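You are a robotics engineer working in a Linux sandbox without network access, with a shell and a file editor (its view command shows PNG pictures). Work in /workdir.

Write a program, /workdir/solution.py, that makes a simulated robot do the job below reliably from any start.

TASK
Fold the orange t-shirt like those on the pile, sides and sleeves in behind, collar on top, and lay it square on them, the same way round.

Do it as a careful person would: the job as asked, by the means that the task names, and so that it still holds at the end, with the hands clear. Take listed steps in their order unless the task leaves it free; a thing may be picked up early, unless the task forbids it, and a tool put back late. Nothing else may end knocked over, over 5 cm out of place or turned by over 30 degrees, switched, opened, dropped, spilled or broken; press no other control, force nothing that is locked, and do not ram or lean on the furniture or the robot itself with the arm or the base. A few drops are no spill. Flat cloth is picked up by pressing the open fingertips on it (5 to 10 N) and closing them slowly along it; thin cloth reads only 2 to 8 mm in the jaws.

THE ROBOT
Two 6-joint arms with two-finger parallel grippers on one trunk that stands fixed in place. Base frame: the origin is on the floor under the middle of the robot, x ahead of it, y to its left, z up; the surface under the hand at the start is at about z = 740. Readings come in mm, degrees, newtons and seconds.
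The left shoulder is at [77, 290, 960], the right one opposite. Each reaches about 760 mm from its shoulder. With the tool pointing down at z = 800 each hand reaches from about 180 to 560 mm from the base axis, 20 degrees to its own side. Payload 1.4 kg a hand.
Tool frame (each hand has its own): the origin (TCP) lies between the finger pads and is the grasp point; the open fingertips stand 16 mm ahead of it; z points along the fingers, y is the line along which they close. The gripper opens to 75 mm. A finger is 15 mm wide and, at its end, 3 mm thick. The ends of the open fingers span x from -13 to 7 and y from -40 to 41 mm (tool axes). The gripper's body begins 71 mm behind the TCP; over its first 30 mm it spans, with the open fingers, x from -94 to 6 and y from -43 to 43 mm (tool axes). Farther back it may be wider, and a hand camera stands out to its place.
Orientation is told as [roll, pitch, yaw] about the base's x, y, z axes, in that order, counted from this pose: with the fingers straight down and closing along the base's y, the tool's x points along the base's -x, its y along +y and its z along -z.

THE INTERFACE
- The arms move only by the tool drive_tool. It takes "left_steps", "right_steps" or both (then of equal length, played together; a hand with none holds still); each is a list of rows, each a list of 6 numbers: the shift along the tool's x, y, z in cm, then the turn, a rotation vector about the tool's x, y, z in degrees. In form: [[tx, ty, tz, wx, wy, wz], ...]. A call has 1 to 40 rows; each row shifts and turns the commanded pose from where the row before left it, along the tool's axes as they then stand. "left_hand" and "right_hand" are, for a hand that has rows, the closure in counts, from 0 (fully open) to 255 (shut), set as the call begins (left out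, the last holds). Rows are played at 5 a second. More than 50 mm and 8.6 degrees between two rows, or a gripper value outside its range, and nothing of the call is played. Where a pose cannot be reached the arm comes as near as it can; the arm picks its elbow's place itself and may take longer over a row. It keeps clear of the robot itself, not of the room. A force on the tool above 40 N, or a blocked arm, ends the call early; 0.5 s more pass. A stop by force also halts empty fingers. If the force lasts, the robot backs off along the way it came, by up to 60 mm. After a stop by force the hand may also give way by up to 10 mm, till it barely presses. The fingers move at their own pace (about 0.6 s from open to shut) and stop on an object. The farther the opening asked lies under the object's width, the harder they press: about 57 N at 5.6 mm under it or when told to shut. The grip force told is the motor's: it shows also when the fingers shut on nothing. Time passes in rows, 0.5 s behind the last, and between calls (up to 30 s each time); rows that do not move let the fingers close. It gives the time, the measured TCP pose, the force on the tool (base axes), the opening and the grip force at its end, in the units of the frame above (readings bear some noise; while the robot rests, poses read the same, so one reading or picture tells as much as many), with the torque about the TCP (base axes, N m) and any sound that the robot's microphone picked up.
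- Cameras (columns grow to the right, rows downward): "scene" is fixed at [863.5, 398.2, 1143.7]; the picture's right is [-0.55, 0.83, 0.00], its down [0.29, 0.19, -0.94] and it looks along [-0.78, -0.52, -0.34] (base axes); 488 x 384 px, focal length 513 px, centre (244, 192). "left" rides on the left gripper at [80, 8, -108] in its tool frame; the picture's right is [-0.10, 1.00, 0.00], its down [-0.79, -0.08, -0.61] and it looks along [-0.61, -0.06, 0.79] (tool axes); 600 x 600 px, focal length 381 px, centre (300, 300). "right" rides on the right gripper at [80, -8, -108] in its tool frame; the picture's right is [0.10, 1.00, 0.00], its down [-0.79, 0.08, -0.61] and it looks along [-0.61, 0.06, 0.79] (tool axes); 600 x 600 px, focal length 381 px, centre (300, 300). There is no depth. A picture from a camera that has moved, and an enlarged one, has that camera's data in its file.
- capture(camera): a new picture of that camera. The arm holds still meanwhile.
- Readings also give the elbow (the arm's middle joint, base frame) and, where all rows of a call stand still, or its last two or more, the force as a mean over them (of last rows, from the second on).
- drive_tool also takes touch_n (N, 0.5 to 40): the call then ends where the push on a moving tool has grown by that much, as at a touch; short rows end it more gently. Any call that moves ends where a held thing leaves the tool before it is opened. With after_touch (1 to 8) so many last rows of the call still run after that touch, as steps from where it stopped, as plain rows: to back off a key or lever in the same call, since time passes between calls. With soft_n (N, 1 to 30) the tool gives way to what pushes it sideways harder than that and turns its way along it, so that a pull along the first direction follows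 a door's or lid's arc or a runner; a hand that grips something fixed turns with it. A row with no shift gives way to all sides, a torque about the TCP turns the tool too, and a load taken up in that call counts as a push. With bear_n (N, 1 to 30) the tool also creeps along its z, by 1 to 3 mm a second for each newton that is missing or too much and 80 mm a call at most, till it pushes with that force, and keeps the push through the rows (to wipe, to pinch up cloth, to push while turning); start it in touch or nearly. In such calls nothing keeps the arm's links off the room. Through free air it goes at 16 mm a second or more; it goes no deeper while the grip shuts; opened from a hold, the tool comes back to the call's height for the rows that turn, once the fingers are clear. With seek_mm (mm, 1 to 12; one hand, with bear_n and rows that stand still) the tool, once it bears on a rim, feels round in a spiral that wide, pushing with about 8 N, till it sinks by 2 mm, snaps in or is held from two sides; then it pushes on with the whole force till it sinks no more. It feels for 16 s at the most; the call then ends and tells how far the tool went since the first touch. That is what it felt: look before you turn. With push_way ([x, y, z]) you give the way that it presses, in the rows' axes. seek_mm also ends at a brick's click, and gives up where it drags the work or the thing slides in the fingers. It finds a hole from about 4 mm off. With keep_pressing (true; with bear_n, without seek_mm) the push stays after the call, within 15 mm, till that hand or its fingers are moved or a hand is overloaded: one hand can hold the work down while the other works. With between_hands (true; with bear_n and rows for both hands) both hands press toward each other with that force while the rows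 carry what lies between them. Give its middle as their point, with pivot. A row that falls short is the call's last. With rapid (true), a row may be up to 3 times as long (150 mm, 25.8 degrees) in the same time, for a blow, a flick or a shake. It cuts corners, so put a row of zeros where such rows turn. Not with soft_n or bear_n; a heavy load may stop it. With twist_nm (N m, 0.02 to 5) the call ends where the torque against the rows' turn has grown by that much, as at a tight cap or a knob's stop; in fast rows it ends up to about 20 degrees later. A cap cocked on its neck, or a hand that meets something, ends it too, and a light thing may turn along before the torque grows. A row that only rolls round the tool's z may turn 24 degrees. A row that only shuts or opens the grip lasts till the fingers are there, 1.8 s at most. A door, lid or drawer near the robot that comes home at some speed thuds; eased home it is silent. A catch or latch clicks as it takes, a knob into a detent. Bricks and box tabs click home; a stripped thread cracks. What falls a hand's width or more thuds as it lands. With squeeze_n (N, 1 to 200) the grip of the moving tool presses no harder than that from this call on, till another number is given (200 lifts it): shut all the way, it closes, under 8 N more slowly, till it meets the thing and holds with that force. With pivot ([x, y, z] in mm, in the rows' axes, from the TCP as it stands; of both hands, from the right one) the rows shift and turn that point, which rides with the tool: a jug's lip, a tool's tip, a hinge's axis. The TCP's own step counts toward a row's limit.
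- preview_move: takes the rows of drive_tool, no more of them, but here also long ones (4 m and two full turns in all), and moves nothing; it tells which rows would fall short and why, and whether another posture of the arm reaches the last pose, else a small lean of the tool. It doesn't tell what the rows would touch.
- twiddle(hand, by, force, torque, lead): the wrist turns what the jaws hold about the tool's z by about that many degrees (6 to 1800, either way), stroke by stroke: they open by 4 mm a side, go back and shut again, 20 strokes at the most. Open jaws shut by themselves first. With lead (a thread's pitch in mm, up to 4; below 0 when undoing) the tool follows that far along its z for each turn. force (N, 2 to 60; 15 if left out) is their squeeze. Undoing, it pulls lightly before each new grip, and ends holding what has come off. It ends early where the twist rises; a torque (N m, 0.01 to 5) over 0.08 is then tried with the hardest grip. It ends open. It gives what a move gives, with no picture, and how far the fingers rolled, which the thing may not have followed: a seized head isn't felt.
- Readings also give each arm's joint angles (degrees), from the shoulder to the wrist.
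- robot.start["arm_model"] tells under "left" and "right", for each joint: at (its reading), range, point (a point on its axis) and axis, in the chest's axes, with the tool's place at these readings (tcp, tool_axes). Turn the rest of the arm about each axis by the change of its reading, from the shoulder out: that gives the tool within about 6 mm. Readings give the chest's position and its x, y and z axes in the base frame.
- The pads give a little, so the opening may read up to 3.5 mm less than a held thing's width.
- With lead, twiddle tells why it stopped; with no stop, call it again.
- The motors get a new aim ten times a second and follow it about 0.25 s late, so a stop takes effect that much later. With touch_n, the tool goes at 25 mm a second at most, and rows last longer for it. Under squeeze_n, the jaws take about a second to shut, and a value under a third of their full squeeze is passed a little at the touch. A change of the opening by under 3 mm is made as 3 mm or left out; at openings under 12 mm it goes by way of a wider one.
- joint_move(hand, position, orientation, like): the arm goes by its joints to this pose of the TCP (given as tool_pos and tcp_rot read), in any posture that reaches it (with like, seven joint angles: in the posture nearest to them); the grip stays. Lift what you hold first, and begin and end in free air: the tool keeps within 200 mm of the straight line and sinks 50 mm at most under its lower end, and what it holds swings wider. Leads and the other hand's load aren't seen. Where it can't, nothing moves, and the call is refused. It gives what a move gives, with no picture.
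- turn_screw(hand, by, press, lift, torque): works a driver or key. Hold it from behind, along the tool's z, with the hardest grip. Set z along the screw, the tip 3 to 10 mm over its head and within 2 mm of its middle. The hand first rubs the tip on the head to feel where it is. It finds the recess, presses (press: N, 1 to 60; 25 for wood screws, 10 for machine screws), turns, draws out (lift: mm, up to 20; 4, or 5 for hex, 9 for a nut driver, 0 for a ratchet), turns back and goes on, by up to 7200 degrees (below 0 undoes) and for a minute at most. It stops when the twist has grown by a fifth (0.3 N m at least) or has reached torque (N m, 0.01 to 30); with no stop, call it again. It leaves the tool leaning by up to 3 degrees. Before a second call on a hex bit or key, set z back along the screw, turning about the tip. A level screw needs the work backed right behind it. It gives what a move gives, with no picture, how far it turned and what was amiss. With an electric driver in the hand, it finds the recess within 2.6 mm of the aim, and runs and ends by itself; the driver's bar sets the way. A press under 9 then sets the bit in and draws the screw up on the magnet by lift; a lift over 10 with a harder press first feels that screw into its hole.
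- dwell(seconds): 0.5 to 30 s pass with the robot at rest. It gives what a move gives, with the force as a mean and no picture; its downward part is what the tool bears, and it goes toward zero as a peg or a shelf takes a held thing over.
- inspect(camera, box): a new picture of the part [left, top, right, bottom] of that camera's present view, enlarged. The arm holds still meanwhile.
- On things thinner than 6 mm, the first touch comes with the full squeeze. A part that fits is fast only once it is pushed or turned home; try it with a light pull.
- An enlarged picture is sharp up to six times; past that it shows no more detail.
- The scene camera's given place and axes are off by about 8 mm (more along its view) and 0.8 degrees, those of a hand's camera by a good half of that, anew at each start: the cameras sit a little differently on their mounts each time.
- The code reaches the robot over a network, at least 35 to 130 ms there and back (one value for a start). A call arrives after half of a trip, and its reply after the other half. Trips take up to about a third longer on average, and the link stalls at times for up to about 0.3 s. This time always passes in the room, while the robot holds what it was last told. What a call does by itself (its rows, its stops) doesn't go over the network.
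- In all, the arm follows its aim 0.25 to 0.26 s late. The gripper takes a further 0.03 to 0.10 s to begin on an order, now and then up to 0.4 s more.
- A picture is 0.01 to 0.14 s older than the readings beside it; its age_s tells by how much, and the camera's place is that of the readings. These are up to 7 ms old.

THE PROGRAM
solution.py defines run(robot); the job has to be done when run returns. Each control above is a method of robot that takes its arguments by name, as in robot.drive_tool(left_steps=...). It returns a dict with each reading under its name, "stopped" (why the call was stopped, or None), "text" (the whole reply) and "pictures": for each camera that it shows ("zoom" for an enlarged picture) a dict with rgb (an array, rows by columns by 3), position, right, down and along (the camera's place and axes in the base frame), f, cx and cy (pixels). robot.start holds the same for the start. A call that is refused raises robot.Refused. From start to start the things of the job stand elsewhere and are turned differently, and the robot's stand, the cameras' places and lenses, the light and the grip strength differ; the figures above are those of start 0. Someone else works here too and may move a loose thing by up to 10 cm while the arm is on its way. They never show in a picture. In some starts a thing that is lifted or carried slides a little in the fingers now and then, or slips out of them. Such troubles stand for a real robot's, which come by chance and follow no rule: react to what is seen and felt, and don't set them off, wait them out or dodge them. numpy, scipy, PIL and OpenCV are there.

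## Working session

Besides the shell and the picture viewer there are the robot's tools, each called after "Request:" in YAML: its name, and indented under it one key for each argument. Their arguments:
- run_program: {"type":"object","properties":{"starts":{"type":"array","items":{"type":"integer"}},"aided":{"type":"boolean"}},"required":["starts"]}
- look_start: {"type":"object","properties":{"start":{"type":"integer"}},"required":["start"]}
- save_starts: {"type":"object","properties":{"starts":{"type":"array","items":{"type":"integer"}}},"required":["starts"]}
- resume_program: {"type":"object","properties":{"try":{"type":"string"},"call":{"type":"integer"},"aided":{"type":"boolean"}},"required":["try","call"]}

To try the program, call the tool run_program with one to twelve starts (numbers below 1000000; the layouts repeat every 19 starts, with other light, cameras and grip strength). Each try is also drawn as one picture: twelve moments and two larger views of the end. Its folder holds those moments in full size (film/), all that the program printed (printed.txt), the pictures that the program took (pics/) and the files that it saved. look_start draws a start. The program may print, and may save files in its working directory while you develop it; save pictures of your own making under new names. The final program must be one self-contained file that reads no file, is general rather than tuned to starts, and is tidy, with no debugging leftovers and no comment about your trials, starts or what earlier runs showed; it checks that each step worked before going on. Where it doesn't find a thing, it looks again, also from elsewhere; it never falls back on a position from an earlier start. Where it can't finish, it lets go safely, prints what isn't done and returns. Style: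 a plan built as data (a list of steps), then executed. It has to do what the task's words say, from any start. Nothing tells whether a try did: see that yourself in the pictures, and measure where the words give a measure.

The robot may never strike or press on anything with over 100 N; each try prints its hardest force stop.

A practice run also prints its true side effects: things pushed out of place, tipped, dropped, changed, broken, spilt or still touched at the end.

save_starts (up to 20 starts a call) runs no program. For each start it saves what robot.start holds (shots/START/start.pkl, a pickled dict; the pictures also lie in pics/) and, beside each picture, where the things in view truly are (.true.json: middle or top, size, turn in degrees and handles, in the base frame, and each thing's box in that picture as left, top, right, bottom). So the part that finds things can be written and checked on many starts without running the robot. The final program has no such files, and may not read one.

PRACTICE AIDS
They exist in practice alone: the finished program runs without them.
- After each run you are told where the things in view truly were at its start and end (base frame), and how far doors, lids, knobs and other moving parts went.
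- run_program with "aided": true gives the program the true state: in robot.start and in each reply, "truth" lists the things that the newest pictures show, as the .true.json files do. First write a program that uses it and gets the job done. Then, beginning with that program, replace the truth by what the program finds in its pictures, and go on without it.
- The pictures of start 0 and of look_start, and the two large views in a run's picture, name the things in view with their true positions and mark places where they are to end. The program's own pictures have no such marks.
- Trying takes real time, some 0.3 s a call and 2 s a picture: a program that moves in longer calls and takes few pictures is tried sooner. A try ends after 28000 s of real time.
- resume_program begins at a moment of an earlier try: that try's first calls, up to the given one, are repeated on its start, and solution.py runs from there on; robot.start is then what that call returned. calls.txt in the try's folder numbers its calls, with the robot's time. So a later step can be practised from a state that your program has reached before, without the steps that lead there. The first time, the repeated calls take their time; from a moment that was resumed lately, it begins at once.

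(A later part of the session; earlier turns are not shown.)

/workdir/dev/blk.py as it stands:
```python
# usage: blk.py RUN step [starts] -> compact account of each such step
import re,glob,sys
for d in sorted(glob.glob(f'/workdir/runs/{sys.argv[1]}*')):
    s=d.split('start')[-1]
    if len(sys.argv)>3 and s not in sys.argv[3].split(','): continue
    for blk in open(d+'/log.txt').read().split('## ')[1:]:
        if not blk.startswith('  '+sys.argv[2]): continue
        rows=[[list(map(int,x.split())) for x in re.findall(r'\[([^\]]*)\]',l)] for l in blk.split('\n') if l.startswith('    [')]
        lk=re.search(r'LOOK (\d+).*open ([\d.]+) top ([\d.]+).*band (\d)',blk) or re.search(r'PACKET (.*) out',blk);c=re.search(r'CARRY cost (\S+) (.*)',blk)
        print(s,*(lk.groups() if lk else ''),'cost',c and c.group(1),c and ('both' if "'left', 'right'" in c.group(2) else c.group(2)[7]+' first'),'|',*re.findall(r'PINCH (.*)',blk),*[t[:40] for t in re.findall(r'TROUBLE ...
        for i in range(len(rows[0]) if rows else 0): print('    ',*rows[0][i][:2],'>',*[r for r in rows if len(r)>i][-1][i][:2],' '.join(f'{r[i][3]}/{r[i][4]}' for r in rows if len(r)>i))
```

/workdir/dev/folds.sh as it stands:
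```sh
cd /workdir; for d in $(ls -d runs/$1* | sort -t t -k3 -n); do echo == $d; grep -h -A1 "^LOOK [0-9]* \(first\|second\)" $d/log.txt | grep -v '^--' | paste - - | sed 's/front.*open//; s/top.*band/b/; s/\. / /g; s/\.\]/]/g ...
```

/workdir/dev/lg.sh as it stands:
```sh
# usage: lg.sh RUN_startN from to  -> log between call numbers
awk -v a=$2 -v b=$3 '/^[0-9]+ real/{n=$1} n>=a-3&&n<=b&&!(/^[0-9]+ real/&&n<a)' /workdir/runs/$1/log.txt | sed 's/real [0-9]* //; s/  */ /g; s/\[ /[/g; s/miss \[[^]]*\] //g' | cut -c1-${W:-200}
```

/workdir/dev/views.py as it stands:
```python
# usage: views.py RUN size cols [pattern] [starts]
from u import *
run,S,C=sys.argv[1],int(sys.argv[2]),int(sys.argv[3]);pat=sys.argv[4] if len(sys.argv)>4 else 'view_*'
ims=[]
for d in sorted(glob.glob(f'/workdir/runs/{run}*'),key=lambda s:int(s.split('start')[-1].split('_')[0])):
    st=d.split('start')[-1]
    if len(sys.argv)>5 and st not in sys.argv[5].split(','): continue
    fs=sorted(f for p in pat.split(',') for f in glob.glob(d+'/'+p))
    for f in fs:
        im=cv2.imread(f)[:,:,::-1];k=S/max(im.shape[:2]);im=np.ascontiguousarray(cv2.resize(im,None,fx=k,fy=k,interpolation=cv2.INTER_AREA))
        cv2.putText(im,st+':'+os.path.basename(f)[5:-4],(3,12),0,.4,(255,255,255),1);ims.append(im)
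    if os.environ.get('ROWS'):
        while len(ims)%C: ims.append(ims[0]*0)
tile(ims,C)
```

View /workdir/pics/a.png

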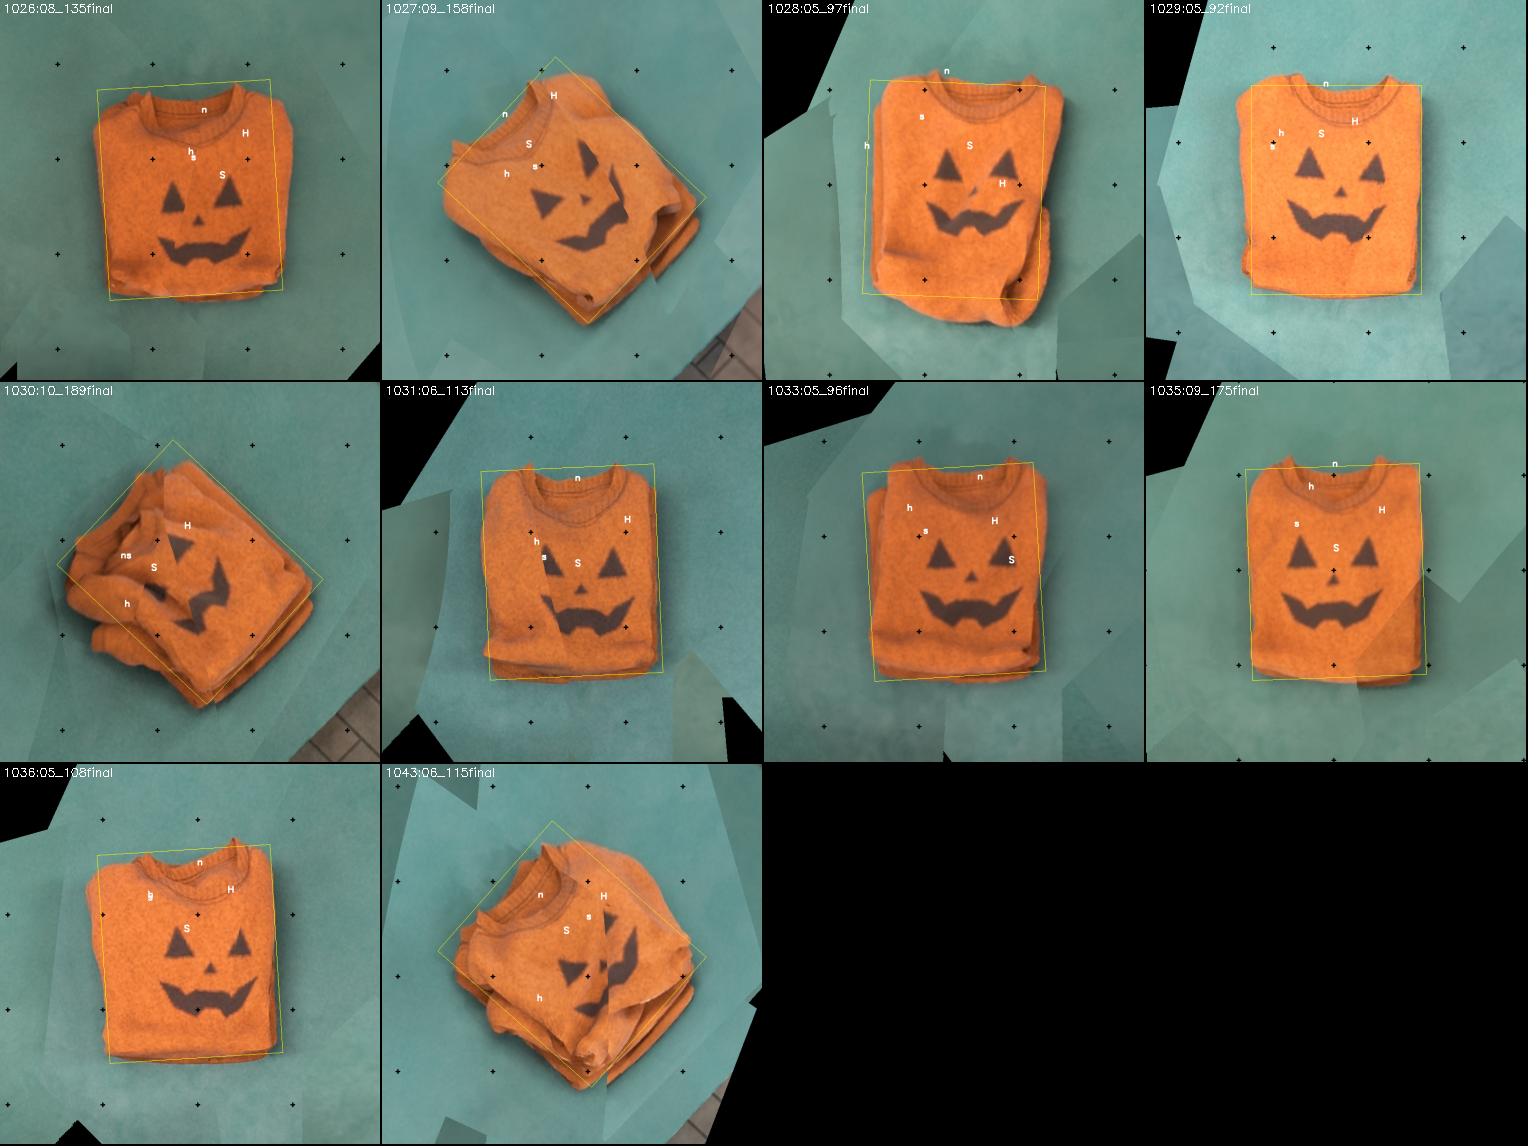

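```bash
cd /workdir; for s in 1026 1027 1030 1035 1038 1042; do echo == $s; grep -h -A1 "^LOOK\|^PICKED" runs/035_start$s/log.txt | grep "^LOOK\|^PICKED\|^  ends" | tr '\n' ' ' | sed 's/PICKED/\n/g' | sed 's/front//; s/top [0-9.]*//; s/\. / /g; s/\.\]/]/g; s/  */ /g; s/\[ /[/g; s/LOOK //; s/ mid//; s/\([0-9][0-9]\)\.[0-9]/\1/g' | cut -c1-220; echo; done; cd dev; ROWS=1 python3 views.py 035 165 12 'view_*spread*,view_*first*,view_*second*' 1026,1027,1030,1035,1038,1042
```

```text
== 1026
15 find_s [499 58] 0 print 0.07 open 0.24 held [] band 0 
 [4.3, 3.2] 34 spread [379 22] 146 1 print 0.78 open 0.61 held [None] band 0 ends [24 423] [27 422] [83 422] [110 426] [117 428] edges [-109 -23] [-154 105] [-140 164] [-153 116] [-135 90] pr [150 -11] 
 [2.8, 2.8] 49 spread [549 15] 96 1 print 0.97 open 0.82 held [-1] band 1 ends [24 416] [12 414] [13 417] [15 412] [22 412] edges [-156 155] [-152 234] [-133 152] [-130 167] [-126 162] pr [156 -6.2] 
 [3.4, 3.0] 60 first_ [467 112] 16 1 print 0.93 open 0.65 held [] band 1 ends [16 424] [8 425] [7 425] [-9 428] [-8 431] edges [-146 86] [-214 86] [-114 82] [-117 79] [-110 103] pr [143 4.5] 
 [2.5, 3.7] 77 spread [326 23] 88 1 print 0.97 open 0.65 held [1] band 0 ends [13 428] [3 428] [11 426] [1 422] [nan nan] edges [-163 73] [-230 66] [-157 56] [-161 48] [-158 65] pr [151 -22] 
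 [3.1, 3.1] 94 spread [562 24] 91 1 print 0.98 open 0.86 held [-1] band 1 ends [16 427] [8 429] [14 430] [7 428] [15 423] edges [-177 166] [-160 230] [-154 148] [-146 141] [-145 152] pr [151 -10] 
 [3.2, 3.5] 105 first_ [469 121] 16 1 print 0.89 open 0.71 held [] band 1 ends [14 433] [10 434] [9 435] [-1 435] [4 435] edges [-182 81] [-219 83] [-149 83] [-144 82] [-140 83] pr [153 2.4] 
 [2.8, 3.1] 116 second [472 109] 15 1 print 0.95 open 0.51 held [] band 1 ends [4 433] [-4 431] [3 428] [5 427] [15 426] edges [-85 85] [-87 87] [-90 92] [-86 88] [-86 81] pr [149 -7.4] 
 [6.2, 5.8] 

== 1027
15 find_s [474 165] 0 print 0.08 open 0.24 held [] band 0 
 [5.1, 3.6] 29 spread [550 104] 1 print 0.25 open 0.58 held [None] band 0 
 [3.5, 2.5] 43 spread [455 241] -3 1 print 0.99 open 0.78 held [None] band 0 ends [16 404] [8 399] [19 386] [17 384] [26 392] edges [-170 91] [-219 160] [-158 129] [-146 153] [-125 141] pr [152 0.1] 
 [2.9, 4.0] 57 spread [368 182 ] 32 1 print 0.98 open 0.69 held [1] band 0 ends [18 338] [9 349] [16 385] [9 375] [17 308] edges [-164 157] [-229 196] [-157 112] [-117 75] [nan nan] pr [158 4.7] 
 [2.9, 3.6] 74 spread [536 83] 75 1 print 0.99 open 0.74 held [-1] band 0 ends [17 328] [8 336] [16 357] [9 365] [17 366] edges [-166 170] [-163 229] [-156 156] [-119 153] [83 130] pr [155 0.7] 
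 [3.8, 3.0] 97 spread [593 237] 131 1 print 0.97 open 0.62 held [0] band 0 ends [88 300] [70 307] [17 337] [15 369] [21 378] edges [-50 168] [-95 229] [-117 161] [-69 158] [70 157] pr [160 -0.5] 
 [3.1, 3.6] 114 spread [429 260] 73 1 print 0.99 open 0.91 held [1] band 1 ends [15 424] [5 425] [15 427] [7 429] [13 429] edges [-175 165] [-231 168] [-159 157] [-151 155] [-146 157] pr [158 2.9] 
 [3.0, 3.2] 126 first_ [496 152] 17 1 print 0.95 open 0.69 held [] band 1 ends [14 431] [8 430] [13 429] [-4 429] [-6 427] edges [-164 82] [-218 80] [-141 81] [-135 82] [-125 91] pr [147 12] 
 [3.0, 3.6] 137 second [509 145 ] 16 1 print 0.96 open 0.5 held [] band 1 ends [10 428] [8 427] [16 423] [0 421] [3 420] edges [-82 82] [-84 83] [-83 86] [-83 84] [-87 84] pr [143 12] 
 [6.0, 4.5] 

== 1030
15 find_s [502 198] 0 print 0.05 open 0.24 held [] band 0 
 [4.1, 4.9] 38 spread [321 278] 30 1 print 0.96 open 0.55 held [None] band 0 ends [17 374] [6 348] [19 268] [11 207] [15 192] edges [-167 158] [-234 131] [-151 42] [-117 -23] [nan nan] pr [146 1.9] 
 [2.7, 7.3] 56 spread [299 246] 37 1 print 0.79 open 0.56 held [1] band 0 ends [16 365] [11 358] [22 282] [12 215] [17 197] edges [-172 151] [-232 125] [-149 50] [-147 -19] [nan nan] pr [149 -4.8] 
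 [3.0, 4.3] 73 spread [547 133] 82 1 print 0.98 open 0.68 held [-1] band 0 ends [15 367] [10 356] [20 329] [10 285] [16 275] edges [-172 165] [-160 226] [-156 137] [-157 46] [-116 -83] pr [146 -2.6] 
 [3.5, 2.7] 88 spread [384 211] 1 print 0.53 open 0.67 held [0] band 0 
 [3.5, 2.7] 110 spread [525 160] 15 1 print 0.97 open 0.85 held [None] band 0 ends [37 418] [29 422] [27 422] [4 420] [13 420] edges [-134 125] [-219 189] [-157 153] [-151 150] [-135 152] pr [142 -0.9] 
 [3.8, 3.8] 129 spread [561 189] 73 1 print 0.97 open 0.84 held [-1] band 0 ends [39 426] [33 427] [34 428] [14 425] [20 424] edges [-125 173] [-118 229] [-139 156] [-150 151] [-164 149] pr [153 0.1] 
 [2.7, 3.0] 146 spread [421 257] 71 1 print 0.99 open 0.91 held [1] band 1 ends [19 427] [12 426] [17 423] [6 424] [13 425] edges [-179 157] [-225 153] [-157 151] [-153 154] [-151 154] pr [149 -2.6] 
 [3.2, 3.0] 157 first_ [491 164] 15 1 print 0.98 open 0.7 held [] band 1 ends [23 424] [18 423] [18 422] [6 426] [-1 426] edges [-165 76] [-218 77] [-144 79] [-140 82] [-138 84] pr [145 8 ] 
 [3.5, 3.8] 168 second [500 151] 14 1 print 0.96 open 0.5 held [] band 1 ends [12 422] [12 423] [18 422] [14 424] [5 423] edges [-82 82] [-83 82] [-83 83] [-81 82] [-85 85] pr [143 11] 
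 [6.2, 6.2] 

== 1035
18 find_s [465 51] 0 print 0.14 open 0.24 held [] band 0 
 [3.7, 2.8] 32 spread [400 99] 158 1 print 0.74 open 0.6 held [None] band 0 ends [47 420] [53 424] [87 431] [97 423] [100 420] edges [-80 -45] [-109 172] [-110 160] [-102 161] [-119 157] pr [153 5.8] 
 [4.6, 2.3] 56 spread [632 79] 92 1 print 0.95 open 0.65 held [-1] band 0 ends [32 424] [31 426] [49 422] [72 417] [78 418] edges [-127 21] [-111 218] [-100 158] [-87 201] [-74 163] pr [165 10] 
 [3.0, 2.5] 76 spread [435 109] 85 1 print 0.98 open 0.85 held [1] band 0 ends [9 424] [16 425] [42 426] [59 425] [63 425] edges [-172 57] [-233 174] [-155 158] [-154 159] [-146 152] pr [154 1.7] 
 [3.0, 3.7] 90 spread [482 13] 16 1 print 0.97 open 0.84 held [0] band 1 ends [11 426] [2 425] [14 428] [7 414] [14 411] edges [-175 136] [-167 184] [-150 155] [-154 155] [-155 150] pr [150 19] 
 [3.5, 3.2] 111 spread [636 106] 68 1 print 0.88 open 0.74 held [-1] band 0 ends [141 423] [87 423] [22 424] [13 425] [17 425] edges [-50 165] [-67 223] [-98 155] [-126 161] [-154 155] pr [132 27] 
 [3.0, 2.8] 125 spread [425 61] 89 1 print 0.98 open 0.9 held [1] band 1 ends [14 428] [1 427] [12 424] [0 427] [9 427] edges [-164 160] [-227 158] [-158 153] [-155 155] [-151 153] pr [146 4.9] 
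 [3.2, 3.7] 140 first_ [486 127] 15 1 print 0.98 open 0.71 held [] band 1 ends [21 426] [14 425] [15 428] [5 422] [2 418] edges [-169 82] [-219 81] [-152 83] [-156 83] [-152 83] pr [146 10] 
 [3.0, 3.0] 151 second [494 112] 14 1 print 0.95 open 0.49 held [] band 1 ends [7 424] [4 423] [12 424] [1 428] [6 426] edges [-82 83] [-85 81] [-83 83] [-85 86] [-87 86] pr [138 1.5] 
 [5.8, 6.4] 

== 1038
15 find_s [508 239] 0 print 0.18 open 0.24 held [] band 0 
 [2.6, 3.2] 32 spread [274 155] 25 1 print 0.89 open 0.51 held [None] band 0 ends [8 276] [2 269] [12 240] [9 212] [17 205] edges [-153 151] [-233 148] [-119 38] [nan nan] [nan nan] pr [138 -8.4] 
 [2.9, 3.8] 46 spread [565 65] 71 1 print 0.96 open 0.52 held [-1] band 0 ends [14 313] [5 321] [15 340] [6 243] [11 237] edges [-129 155] [-124 220] [-125 84] [-82 28] [nan nan] pr [142 1.5] 
 [2.9, 4.8] 61 spread [382 145] 1 print 0.53 open 0.57 held [1] band 0 
 [2.6, 2.6] 80 spread [501 132] 22 1 print 0.95 open 0.76 held [None] band 0 ends [20 376] [2 394] [-10 423] [11 425] [25 425] edges [-152 91] [-219 146] [-139 152] [-116 151] [-66 160] pr [162 2.7] 
 [2.6, 3.5] 102 spread [589 110] 88 1 print 0.96 open 0.75 held [-1] band 0 ends [22 413] [4 410] [6 398] [15 401] [18 398] edges [-130 156] [-131 231] [-125 153] [-120 178] [-98 122] pr [167 -5.8] 
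 [3.2, 3.8] 124 spread [403 156] 76 1 print 0.98 open 0.76 held [1] band 1 ends [19 402] [5 407] [15 423] [9 409] [22 407] edges [-169 141] [-232 155] [-151 128] [-136 118] [-108 122] pr [164 -6.6] 
 [3.5, 4.8] 135 first_ [469 123 ] 16 1 print 0.9 open 0.65 held [] band 1 ends [24 423] [19 426] [10 429] [0 428] [-2 422] edges [-161 84] [-214 83] [-135 83] [-118 83] [-100 93] pr [156 10] 
 [2.6, 4.8] 151 spread [333 116 ] 83 1 print 0.96 open 0.66 held [1] band 1 ends [20 426] [15 423] [14 428] [13 421] [19 413] edges [-176 87] [-230 77] [-162 68] [-153 53] [-137 68] pr [167 -8.6] 
 [3.2, 3.2] 165 spread [564 129] 87 1 print 0.98 open 0.89 held [-1] band 1 ends [14 431] [2 431] [13 430] [8 424] [16 423] edges [-196 160] [-185 234] [-156 145] [-148 139] [-148 154] pr [161 -7 ] 
 [3.5, 2.6] 176 first_ [491 136] 11 1 print 0.87 open 0.69 held [] band 1 ends [25 441] [22 442] [13 449] [8 423] [8 318] edges [-173 85] [-214 81] [-151 76] [-154 70] [-152 57] pr [164 2.7] 
 [2.9, 3.5] 192 spread [326 120] 85 1 print 0.84 open 0.68 held [1] band 0 ends [18 430] [13 430] [3 428] [16 384] [25 288] edges [-185 76] [-228 77] [-160 73] [-160 65] [-152 55] pr [168 -11 ] 
 [3.8, 3.2] 209 spread [559 136] 85 1 print 0.98 open 0.92 held [-1] band 1 ends [14 433] [3 433] [6 435] [7 434] [14 433] edges [-181 183] [-168 230] [-158 160] [-157 154] [-159 156] pr [157 0.4] 

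== 1042
18 find_s [472 195] 0 print 0.21 open 0.24 held [] band 0 
 [2.8, 4.8] 40 spread [424 113] 130 1 print 0.89 open 0.68 held [None] band 0 ends [16 416] [9 415] [22 411] [54 404] [70 402] edges [-134 59] [-177 123] [-115 152] [-84 137] [-103 95] pr [165 3.1] 
 [3.2, 2.8] 60 spread [608 96] 98 1 print 0.92 open 0.77 held [-1] band 0 ends [49 402] [34 398] [15 386] [17 377] [25 376] edges [-82 160] [-136 253] [-104 160] [-87 155] [-73 17] pr [138 6.9] 
 [3.2, 3.2] 83 spread [437 120] 88 1 print 0.99 open 0.76 held [1] band 1 ends [21 395] [6 415] [7 413] [18 407] [24 405] edges [-149 144] [-224 154] [-133 149] [-112 148] [-78 143] pr [160 5.4] 
 [3.2, 3.2] 102 spread [449 60] 20 1 print 0.96 open 0.68 held [0] band 0 ends [22 404] [15 400] [10 385] [12 367] [21 362] edges [-162 155] [-181 153] [-136 139] [-117 128] [-96 14] pr [165 4.2] 
 [3.2, 4.0] 121 spread [580 84 ] 89 1 print 0.95 open 0.8 held [-1] band 1 ends [16 404] [4 407] [10 410] [21 409] [25 408] edges [-159 150] [-153 229] [-146 142] [-143 158] [-150 175] pr [170 -10] 
 [3.2, 3.2] 135 first_ [500 145] 7 1 print 0.95 open 0.65 held [] band 0 ends [17 428] [11 426] [4 430] [7 368] [9 272] edges [-156 92] [-202 83] [-139 73] [-146 63] [-148 51] pr [156 6.8] 
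 [3.2, 4.8] 149 spread [338 115] 82 1 print 0.89 open 0.66 held [1] band 0 ends [14 431] [6 432] [10 433] [16 222] [16 137] edges [-173 79] [-229 67] [-159 54] [-159 40] [-157 26] pr [158 -11] 
 [3.2, 4.0] 166 spread [576 135] 84 1 print 0.97 open 0.89 held [-1] band 1 ends [11 432] [2 433] [9 432] [8 427] [16 425] edges [-173 165] [-162 234] [-155 147] [-155 142] [-157 160] pr [156 -7.1] 
 [3.2, 4.0] 180 first_ [506 145] 9 1 print 0.92 open 0.67 held [] band 1 ends [16 429] [12 430] [8 436] [10 431] [2 289] edges [-170 83] [-200 79] [-148 73] [-152 67] [-158 61] pr [149 8.8] 
 [3.2, 3.2] 193 spread [345 117] 84 1 print 0.96 open 0.66 held [1] band 0 ends [13 434] [7 432] [12 428] [6 284] [nan nan] edges [-176 74] [-226 68] [-160 61] [-159 49] [-156 38] pr [152 -4.3] 
```

View /workdir/pics/a.png

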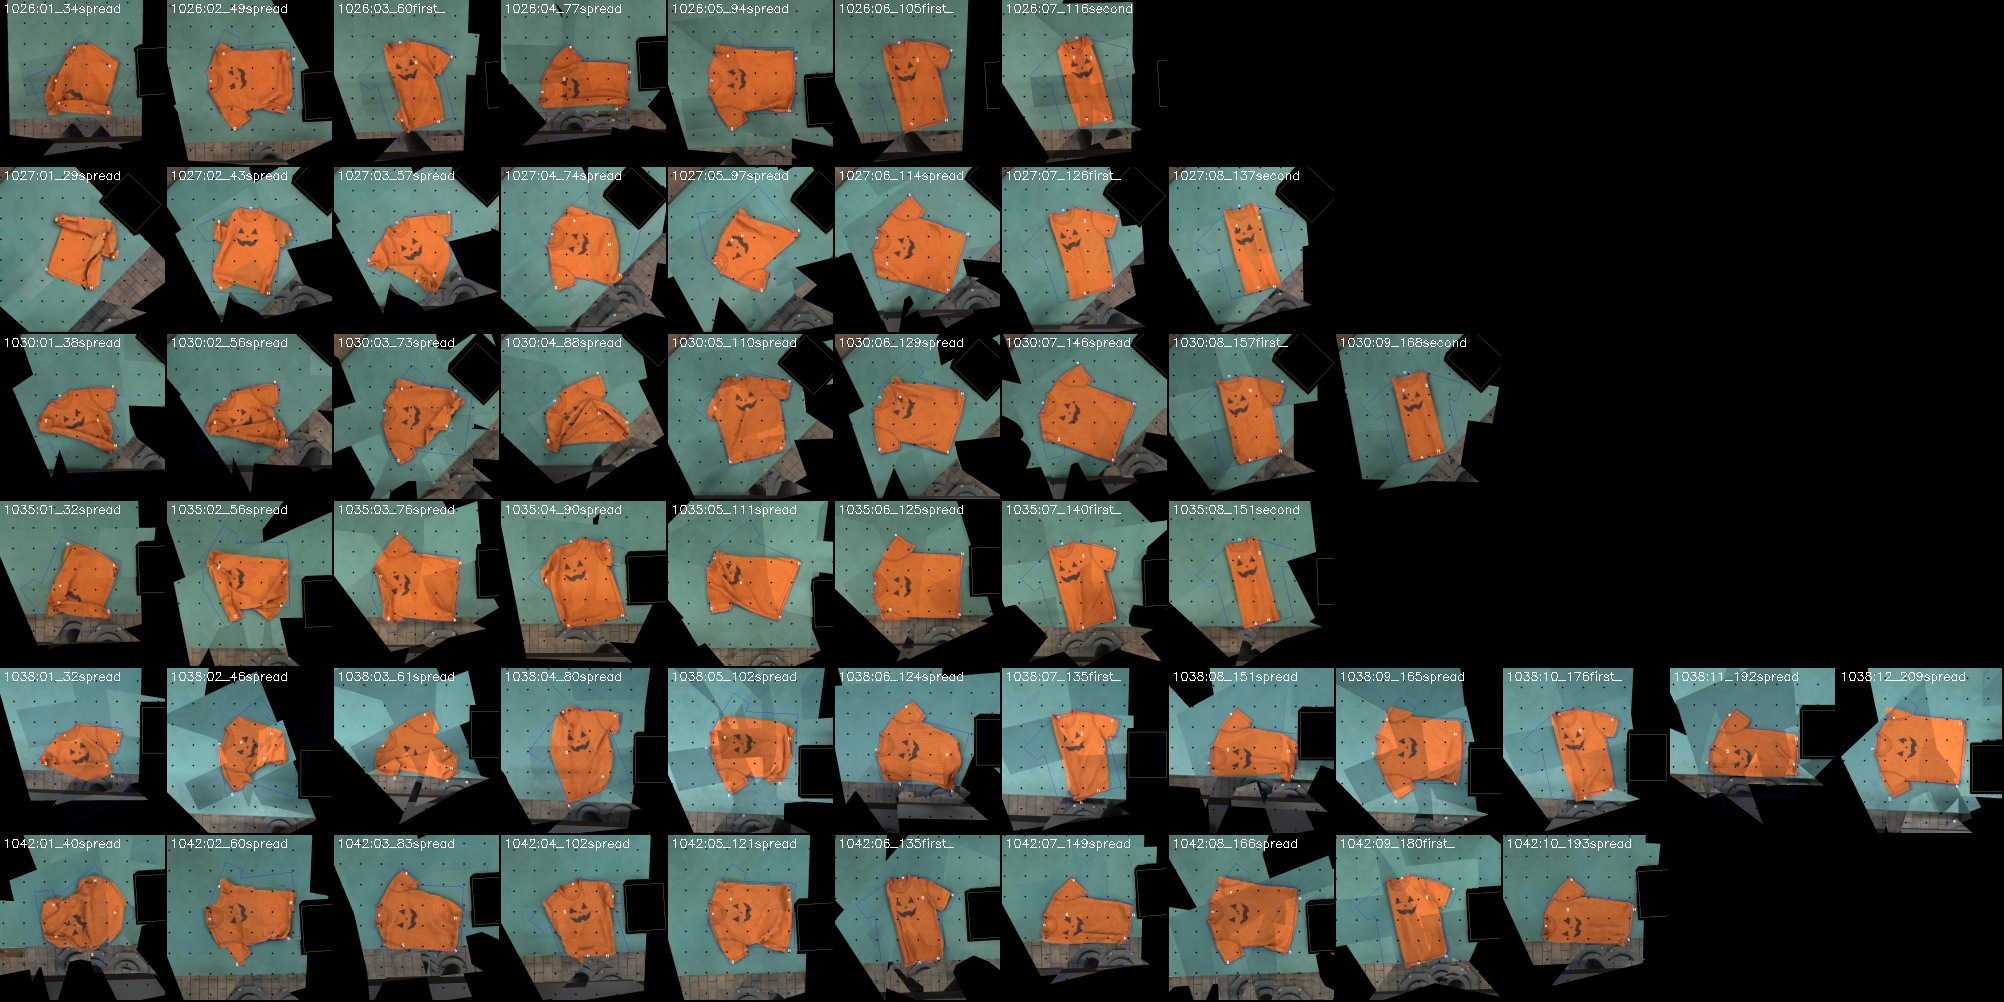

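```bash
cd /workdir; python3 dev/blk.py 035 first | cut -c1-200; sh dev/lg.sh 035_start1042 167 178; sh dev/folds.sh 035 | grep "==\|second" | cut -c1-220; cd dev; python3 views.py 035 480 4 'view_0[5689]*' 1042;
```

```text
1026 60 0.65 774.0 1 cost 16.2 both | 44 l3.4 r3.0
     466 176 > 635 231 94/8 64/16 4/44 -24/96 -23/96 0/55 0/38 15/31
     492 -167 > 245 129 94/8 79/24 34/55 15/31 15/24 15/0 0/-15 -15/-30
1026 105 0.71 768.0 1 cost 15.4 both | 44 l3.2 r3.5
     492 200 > 635 231 90/16 75/24 30/55 -24/96 -23/96 0/55 0/38 15/31
     490 -162 > 245 129 90/0 75/16 45/55 30/31 15/24 15/0 0/-15 -15/-30
1027 126 0.69 768.0 1 cost 16.0 both | 44 l3.0 r3.2
     409 449 > 663 279 73/0 73/16 43/55 -20/96 -20/96 -6/62 1/44 16/38
     302 98 > 276 167 73/8 73/8 58/44 1/31 1/24 1/8 1/8 -29/-15
1028 62 0.72 772.0 1 cost 20.9 both | 44 l3.8 r3.0
     458 228 > 663 257 107/0 92/8 32/44 -22/96 -21/96 2/62 1/44 1/38
     560 -98 > 276 146 92/31 77/44 32/67 16/31 16/24 16/8 1/0 -14/-15
1029 57 0.71 773.0 1 cost 16.8 both | 44 l3.1 r3.8
     475 235 > 642 251 98/16 83/24 38/55 -23/96 -22/96 2/55 2/38 17/31
     527 -119 > 256 135 98/16 83/31 53/67 32/31 17/24 17/8 2/0 -13/-15
1030 157 0.7 769.0 1 cost 15.9 both | 44 l3.2 r3.0
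     414 446 > 664 273 70/0 70/16 55/55 -20/96 -20/96 -7/62 0/44 15/38
     289 104 > 276 167 70/8 70/8 70/44 15/31 15/24 30/16 45/16 60/24
1031 78 0.69 769.0 1 cost 15.1 both | 44 l3.2 r4.4
     354 206 > 636 229 90/8 90/8 30/38 -30/95 -30/95 0/55 0/38 15/31
     352 -155 > 246 127 90/0 75/8 45/44 15/31 15/24 15/0 0/-15 -15/-30
1033 61 0.72 767.0 1 cost 15.1 both | 44 l4.5 r3.5
     494 199 > 636 229 88/16 73/24 28/55 -23/96 -24/96 0/55 0/38 15/31
     480 -164 > 246 126 88/0 73/16 43/55 30/31 15/24 15/0 0/-15 -15/-30
1035 140 0.71 760.0 1 cost 14.9 both | 44 l3.2 r3.7
     351 240 > 652 252 89/8 89/8 29/38 -29/95 -29/95 1/55 1/38 16/38
     346 -127 > 265 138 89/0 74/8 44/44 16/31 16/24 16/8 1/0 -14/-15
1036 73 0.74 767.0 1 cost 17.6 both | 44 l4.0 r3.2
     520 199 > 634 235 95/16 65/31 35/67 -25/96 -23/96 1/55 1/38 16/31
     551 -145 > 246 127 95/16 65/31 50/67 31/31 16/24 16/0 1/-15 -14/-30
1038 135 0.65 776.0 1 cost 13.3 both | 44 l3.5 r4.8
     382 337 > 646 238 75/0 75/8 30/38 -30/95 -30/95 0/55 0/38 15/38
     291 7 > 256 136 75/0 75/0 60/38 0/31 0/24 0/0 0/0 -15/-15
1038 176 0.69 778.0 1 cost 15.1 both | 44 l3.5 r2.6
     507 307 > 646 238 86/8 71/24 41/67 -23/96 -22/96 0/55 0/38 15/38
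     483 -54 > 256 136 86/8 86/24 41/55 15/31 0/24 0/0 0/0 -15/-15
1042 135 0.65 770.0 0 cost 16.8 both | 44 l3.2 r3.2
     518 251 > 666 249 88/16 73/24 43/67 -22/96 -21/96 -9/62 0/44 0/38
     504 -87 > 276 147 88/8 73/24 43/55 30/31 15/24 15/8 0/0 -15/-15
1042 180 0.67 769.0 1 cost 16.3 both | 44 l3.2 r4.0
     530 315 > 666 249 83/16 68/31 38/67 -21/96 -21/96 -9/62 0/44 0/38
     483 -44 > 276 147 83/8 83/24 38/55 30/31 15/24 15/8 0/0 -15/-15
1043 83 0.68 774.0 1 cost 14.6 both | 44 l3.0 r3.4
     380 335 > 632 252 81/0 81/8 36/38 -28/95 -28/95 2/55 2/38 17/31
     322 -9 > 246 137 81/0 81/8 66/44 2/31 2/24 17/0 2/-15 -13/-30
LOOK 166 spread mid [576.4 135.4] 84 front 1 print 0.97 open 0.89 top 764.0 held [-1] band 1 
 ends [11. 432.] [2. 433.] [9. 432.] [8. 427.] [16. 425.] edges [-173. 165.] [-162. 234.] [-155. 147.] [-155. 142.] [-157. 160.] pr [156.1 -7.1]
## first_side real 3077
CARRY cost 16.3 [(1, ('left', 'right'))]
 [530 315 737 83 16] [483 -44 737 83 8]
 [572 325 837 68 31] [521 -62 837 83 24]
 [622 321 1102 38 67] [571 -69 1102 38 55]
 [725 -70 1102 -21 96] [335 -172 1102 30 31]
 [729 -72 1062 -21 96] [339 -175 1062 15 24]
 [706 105 907 -9 62] [318 4 907 15 8]
 [686 178 829 0 44] [296 75 829 0 0]
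 [666 249 750 0 38] [276 147 750 -15 -15]
167 sim 363.0 | l31 [529 311 794 82 16] F [-3. 0.1 0.5] w 44.0 | r31 [480 -41 795 83 8] F [-0.4 0.6 0.8] w 44.0
168 sim 363.8 | l1 [530 313 763 82 16] F [-0.6 0.8 1.8] w 44.0 | r1 [482 -42 764 82 8] F [1.2 0.3 1.4] w 44.0
169 sim 365.2 | l4 [528 313 738 83 16] F [0.1 -1.2 5.5] w 44.0 | r4 [481 -46 738 82 8] F [-0.4 0.9 7.9] w 44.0
170 sim 370.9 | l1 [528 313 738 83 16] F [-1.5 -0.1 6.7] w 3.2 | r1 [483 -46 738 82 8] F [-0.9 -0.4 7.1] w 4.0
171 sim 371.9 | l2 [526 313 742 83 16] F [-0.5 -0.2 0.3] w 3.2 | r2 [480 -46 740 82 8] F [0.3 0.8 0.1] w 4.0
PINCH 44 l3.2 r4.0
PICKED [3.2, 4.0]
172 sim 380.4 | l39 [660 241 747 -1 37] F [1. -2. 1.3] w 2.8 | r39 [281 150 756 -16 -14] F [0.8 -0.1 1.2] w 4.0
173 sim 381.4 | l1 [661 242 747 -1 37] F [0.9 -0.5 0.7] w 20.0 | r1 [279 150 756 -16 -14] F [0.2 -0.3 0.3] w 20.0
174 sim 382.6 | l3 [667 245 810 -15 39] F [-2.9 0.5 -0.2] w 20.0 | r3 [273 148 801 -15 0] F [0.2 -0.1 -1.1] w 20.0
175 sim 386.9 | l17 [317 200 1145 105 -27] F [0.5 0.9 1.2] w 75.2 | r17 [386 -80 1215 -87 -48] F [0.9 0.6 0.3] w 74.8
178 sim 390.2 | l6 [380 0 1033 78 -20] F [-1.3 1.3 -0.7] w 75.2 | r6 [376 -165 1165 -103 -35] F [1.9 -0.8 2. ] w 74.8
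LOOK 180 first_ mid [506.8 145.2] 9 front 1 print 0.92 open 0.67 top 769.0 held [] band 1 
 ends [16. 429.] [12. 430.] [8. 436.] [10. 431.] [2. 289.] edges [-170. 83.] [-200. 79.] [-148. 73.] [-152. 67.] [-158. 61.] pr [149.8 8.8]
## spread real 3245
CARRY cost 9.8 [(1, ('left', 'right'))]
 [678 239 738 -47 44] [303 153 738 -47 -15]
 [678 239 888 -32 44] [303 153 888 -47 -30]
 [430 247 1203 -15 55] [430 -117 1203 0 55]
== runs/035_start1026
116 second [472.5 109.9] 15 0.51 b 1 	 ends [4 433] [-4 431] [3 428] [5 427] [15 426] edges [-85 85] [-87 87] [-90 92] [-86 88] [-86 81] pr [149.5 -7.4]
== runs/035_start1027
137 second [509.2 145 ] 16 0.5 b 1 	 ends [10 428] [8 427] [16 423] [0 421] [3 420] edges [-82 82] [-84 83] [-83 86] [-83 84] [-87 84] pr [143.8 12.4]
== runs/035_start1028
73 second [494.5 127.9] 14 0.47 b 1 	 ends [15 425] [-1 426] [13 425] [4 415] [11 409] edges [-67 82] [-73 79] [-77 81] [-79 83] [-86 88] pr [136.5 -7.2]
== runs/035_start1029
68 second [480.1 116.1] 17 0.5 b 1 	 ends [7 424] [2 424] [20 425] [4 419] [3 413] edges [-79 83] [-82 79] [-85 82] [-85 87] [-90 104] pr [128.4 -8.2]
== runs/035_start1030
168 second [500.5 151.9] 14 0.5 b 1 	 ends [12 422] [12 423] [18 422] [14 424] [5 423] edges [-82 82] [-83 82] [-83 83] [-81 82] [-85 85] pr [143.3 11.4]
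== runs/035_start1031
89 second [465.6 108.9] 15 0.5 b 1 	 ends [8 427] [3 426] [14 423] [2 422] [12 421] edges [-79 79] [-86 85] [-85 88] [-83 82] [-86 87] pr [140.7 -15.6]
== runs/035_start1033
72 second [472.8 99.9] 13 0.48 b 1 	 ends [2 422] [-3 422] [18 423] [3 424] [11 423] edges [-74 76] [-78 80] [-80 84] [-81 85] [-87 82] pr [137.5 -15.7]
== runs/035_start1035
151 second [494.2 112.3] 14 0.49 b 1 	 ends [7 424] [4 423] [12 424] [1 428] [6 426] edges [-82 83] [-85 81] [-83 83] [-85 86] [-87 86] pr [138.8 1.5]
== runs/035_start1036
84 second [479.7 112.5] 14 0.49 b 1 	 ends [0 421] [-4 421] [14 423] [15 424] [26 421] edges [-75 80] [-80 81] [-82 86] [-84 87] [-87 83] pr [143.2 -19.4]
== runs/035_start1038
== runs/035_start1042
== runs/035_start1043
94 second [476.3 117.7] 16 0.51 b 1 	 ends [13 428] [5 429] [9 427] [2 423] [7 420] edges [-79 80] [-83 83] [-83 86] [-89 87] [-95 91] pr [149.3 3.5]
```

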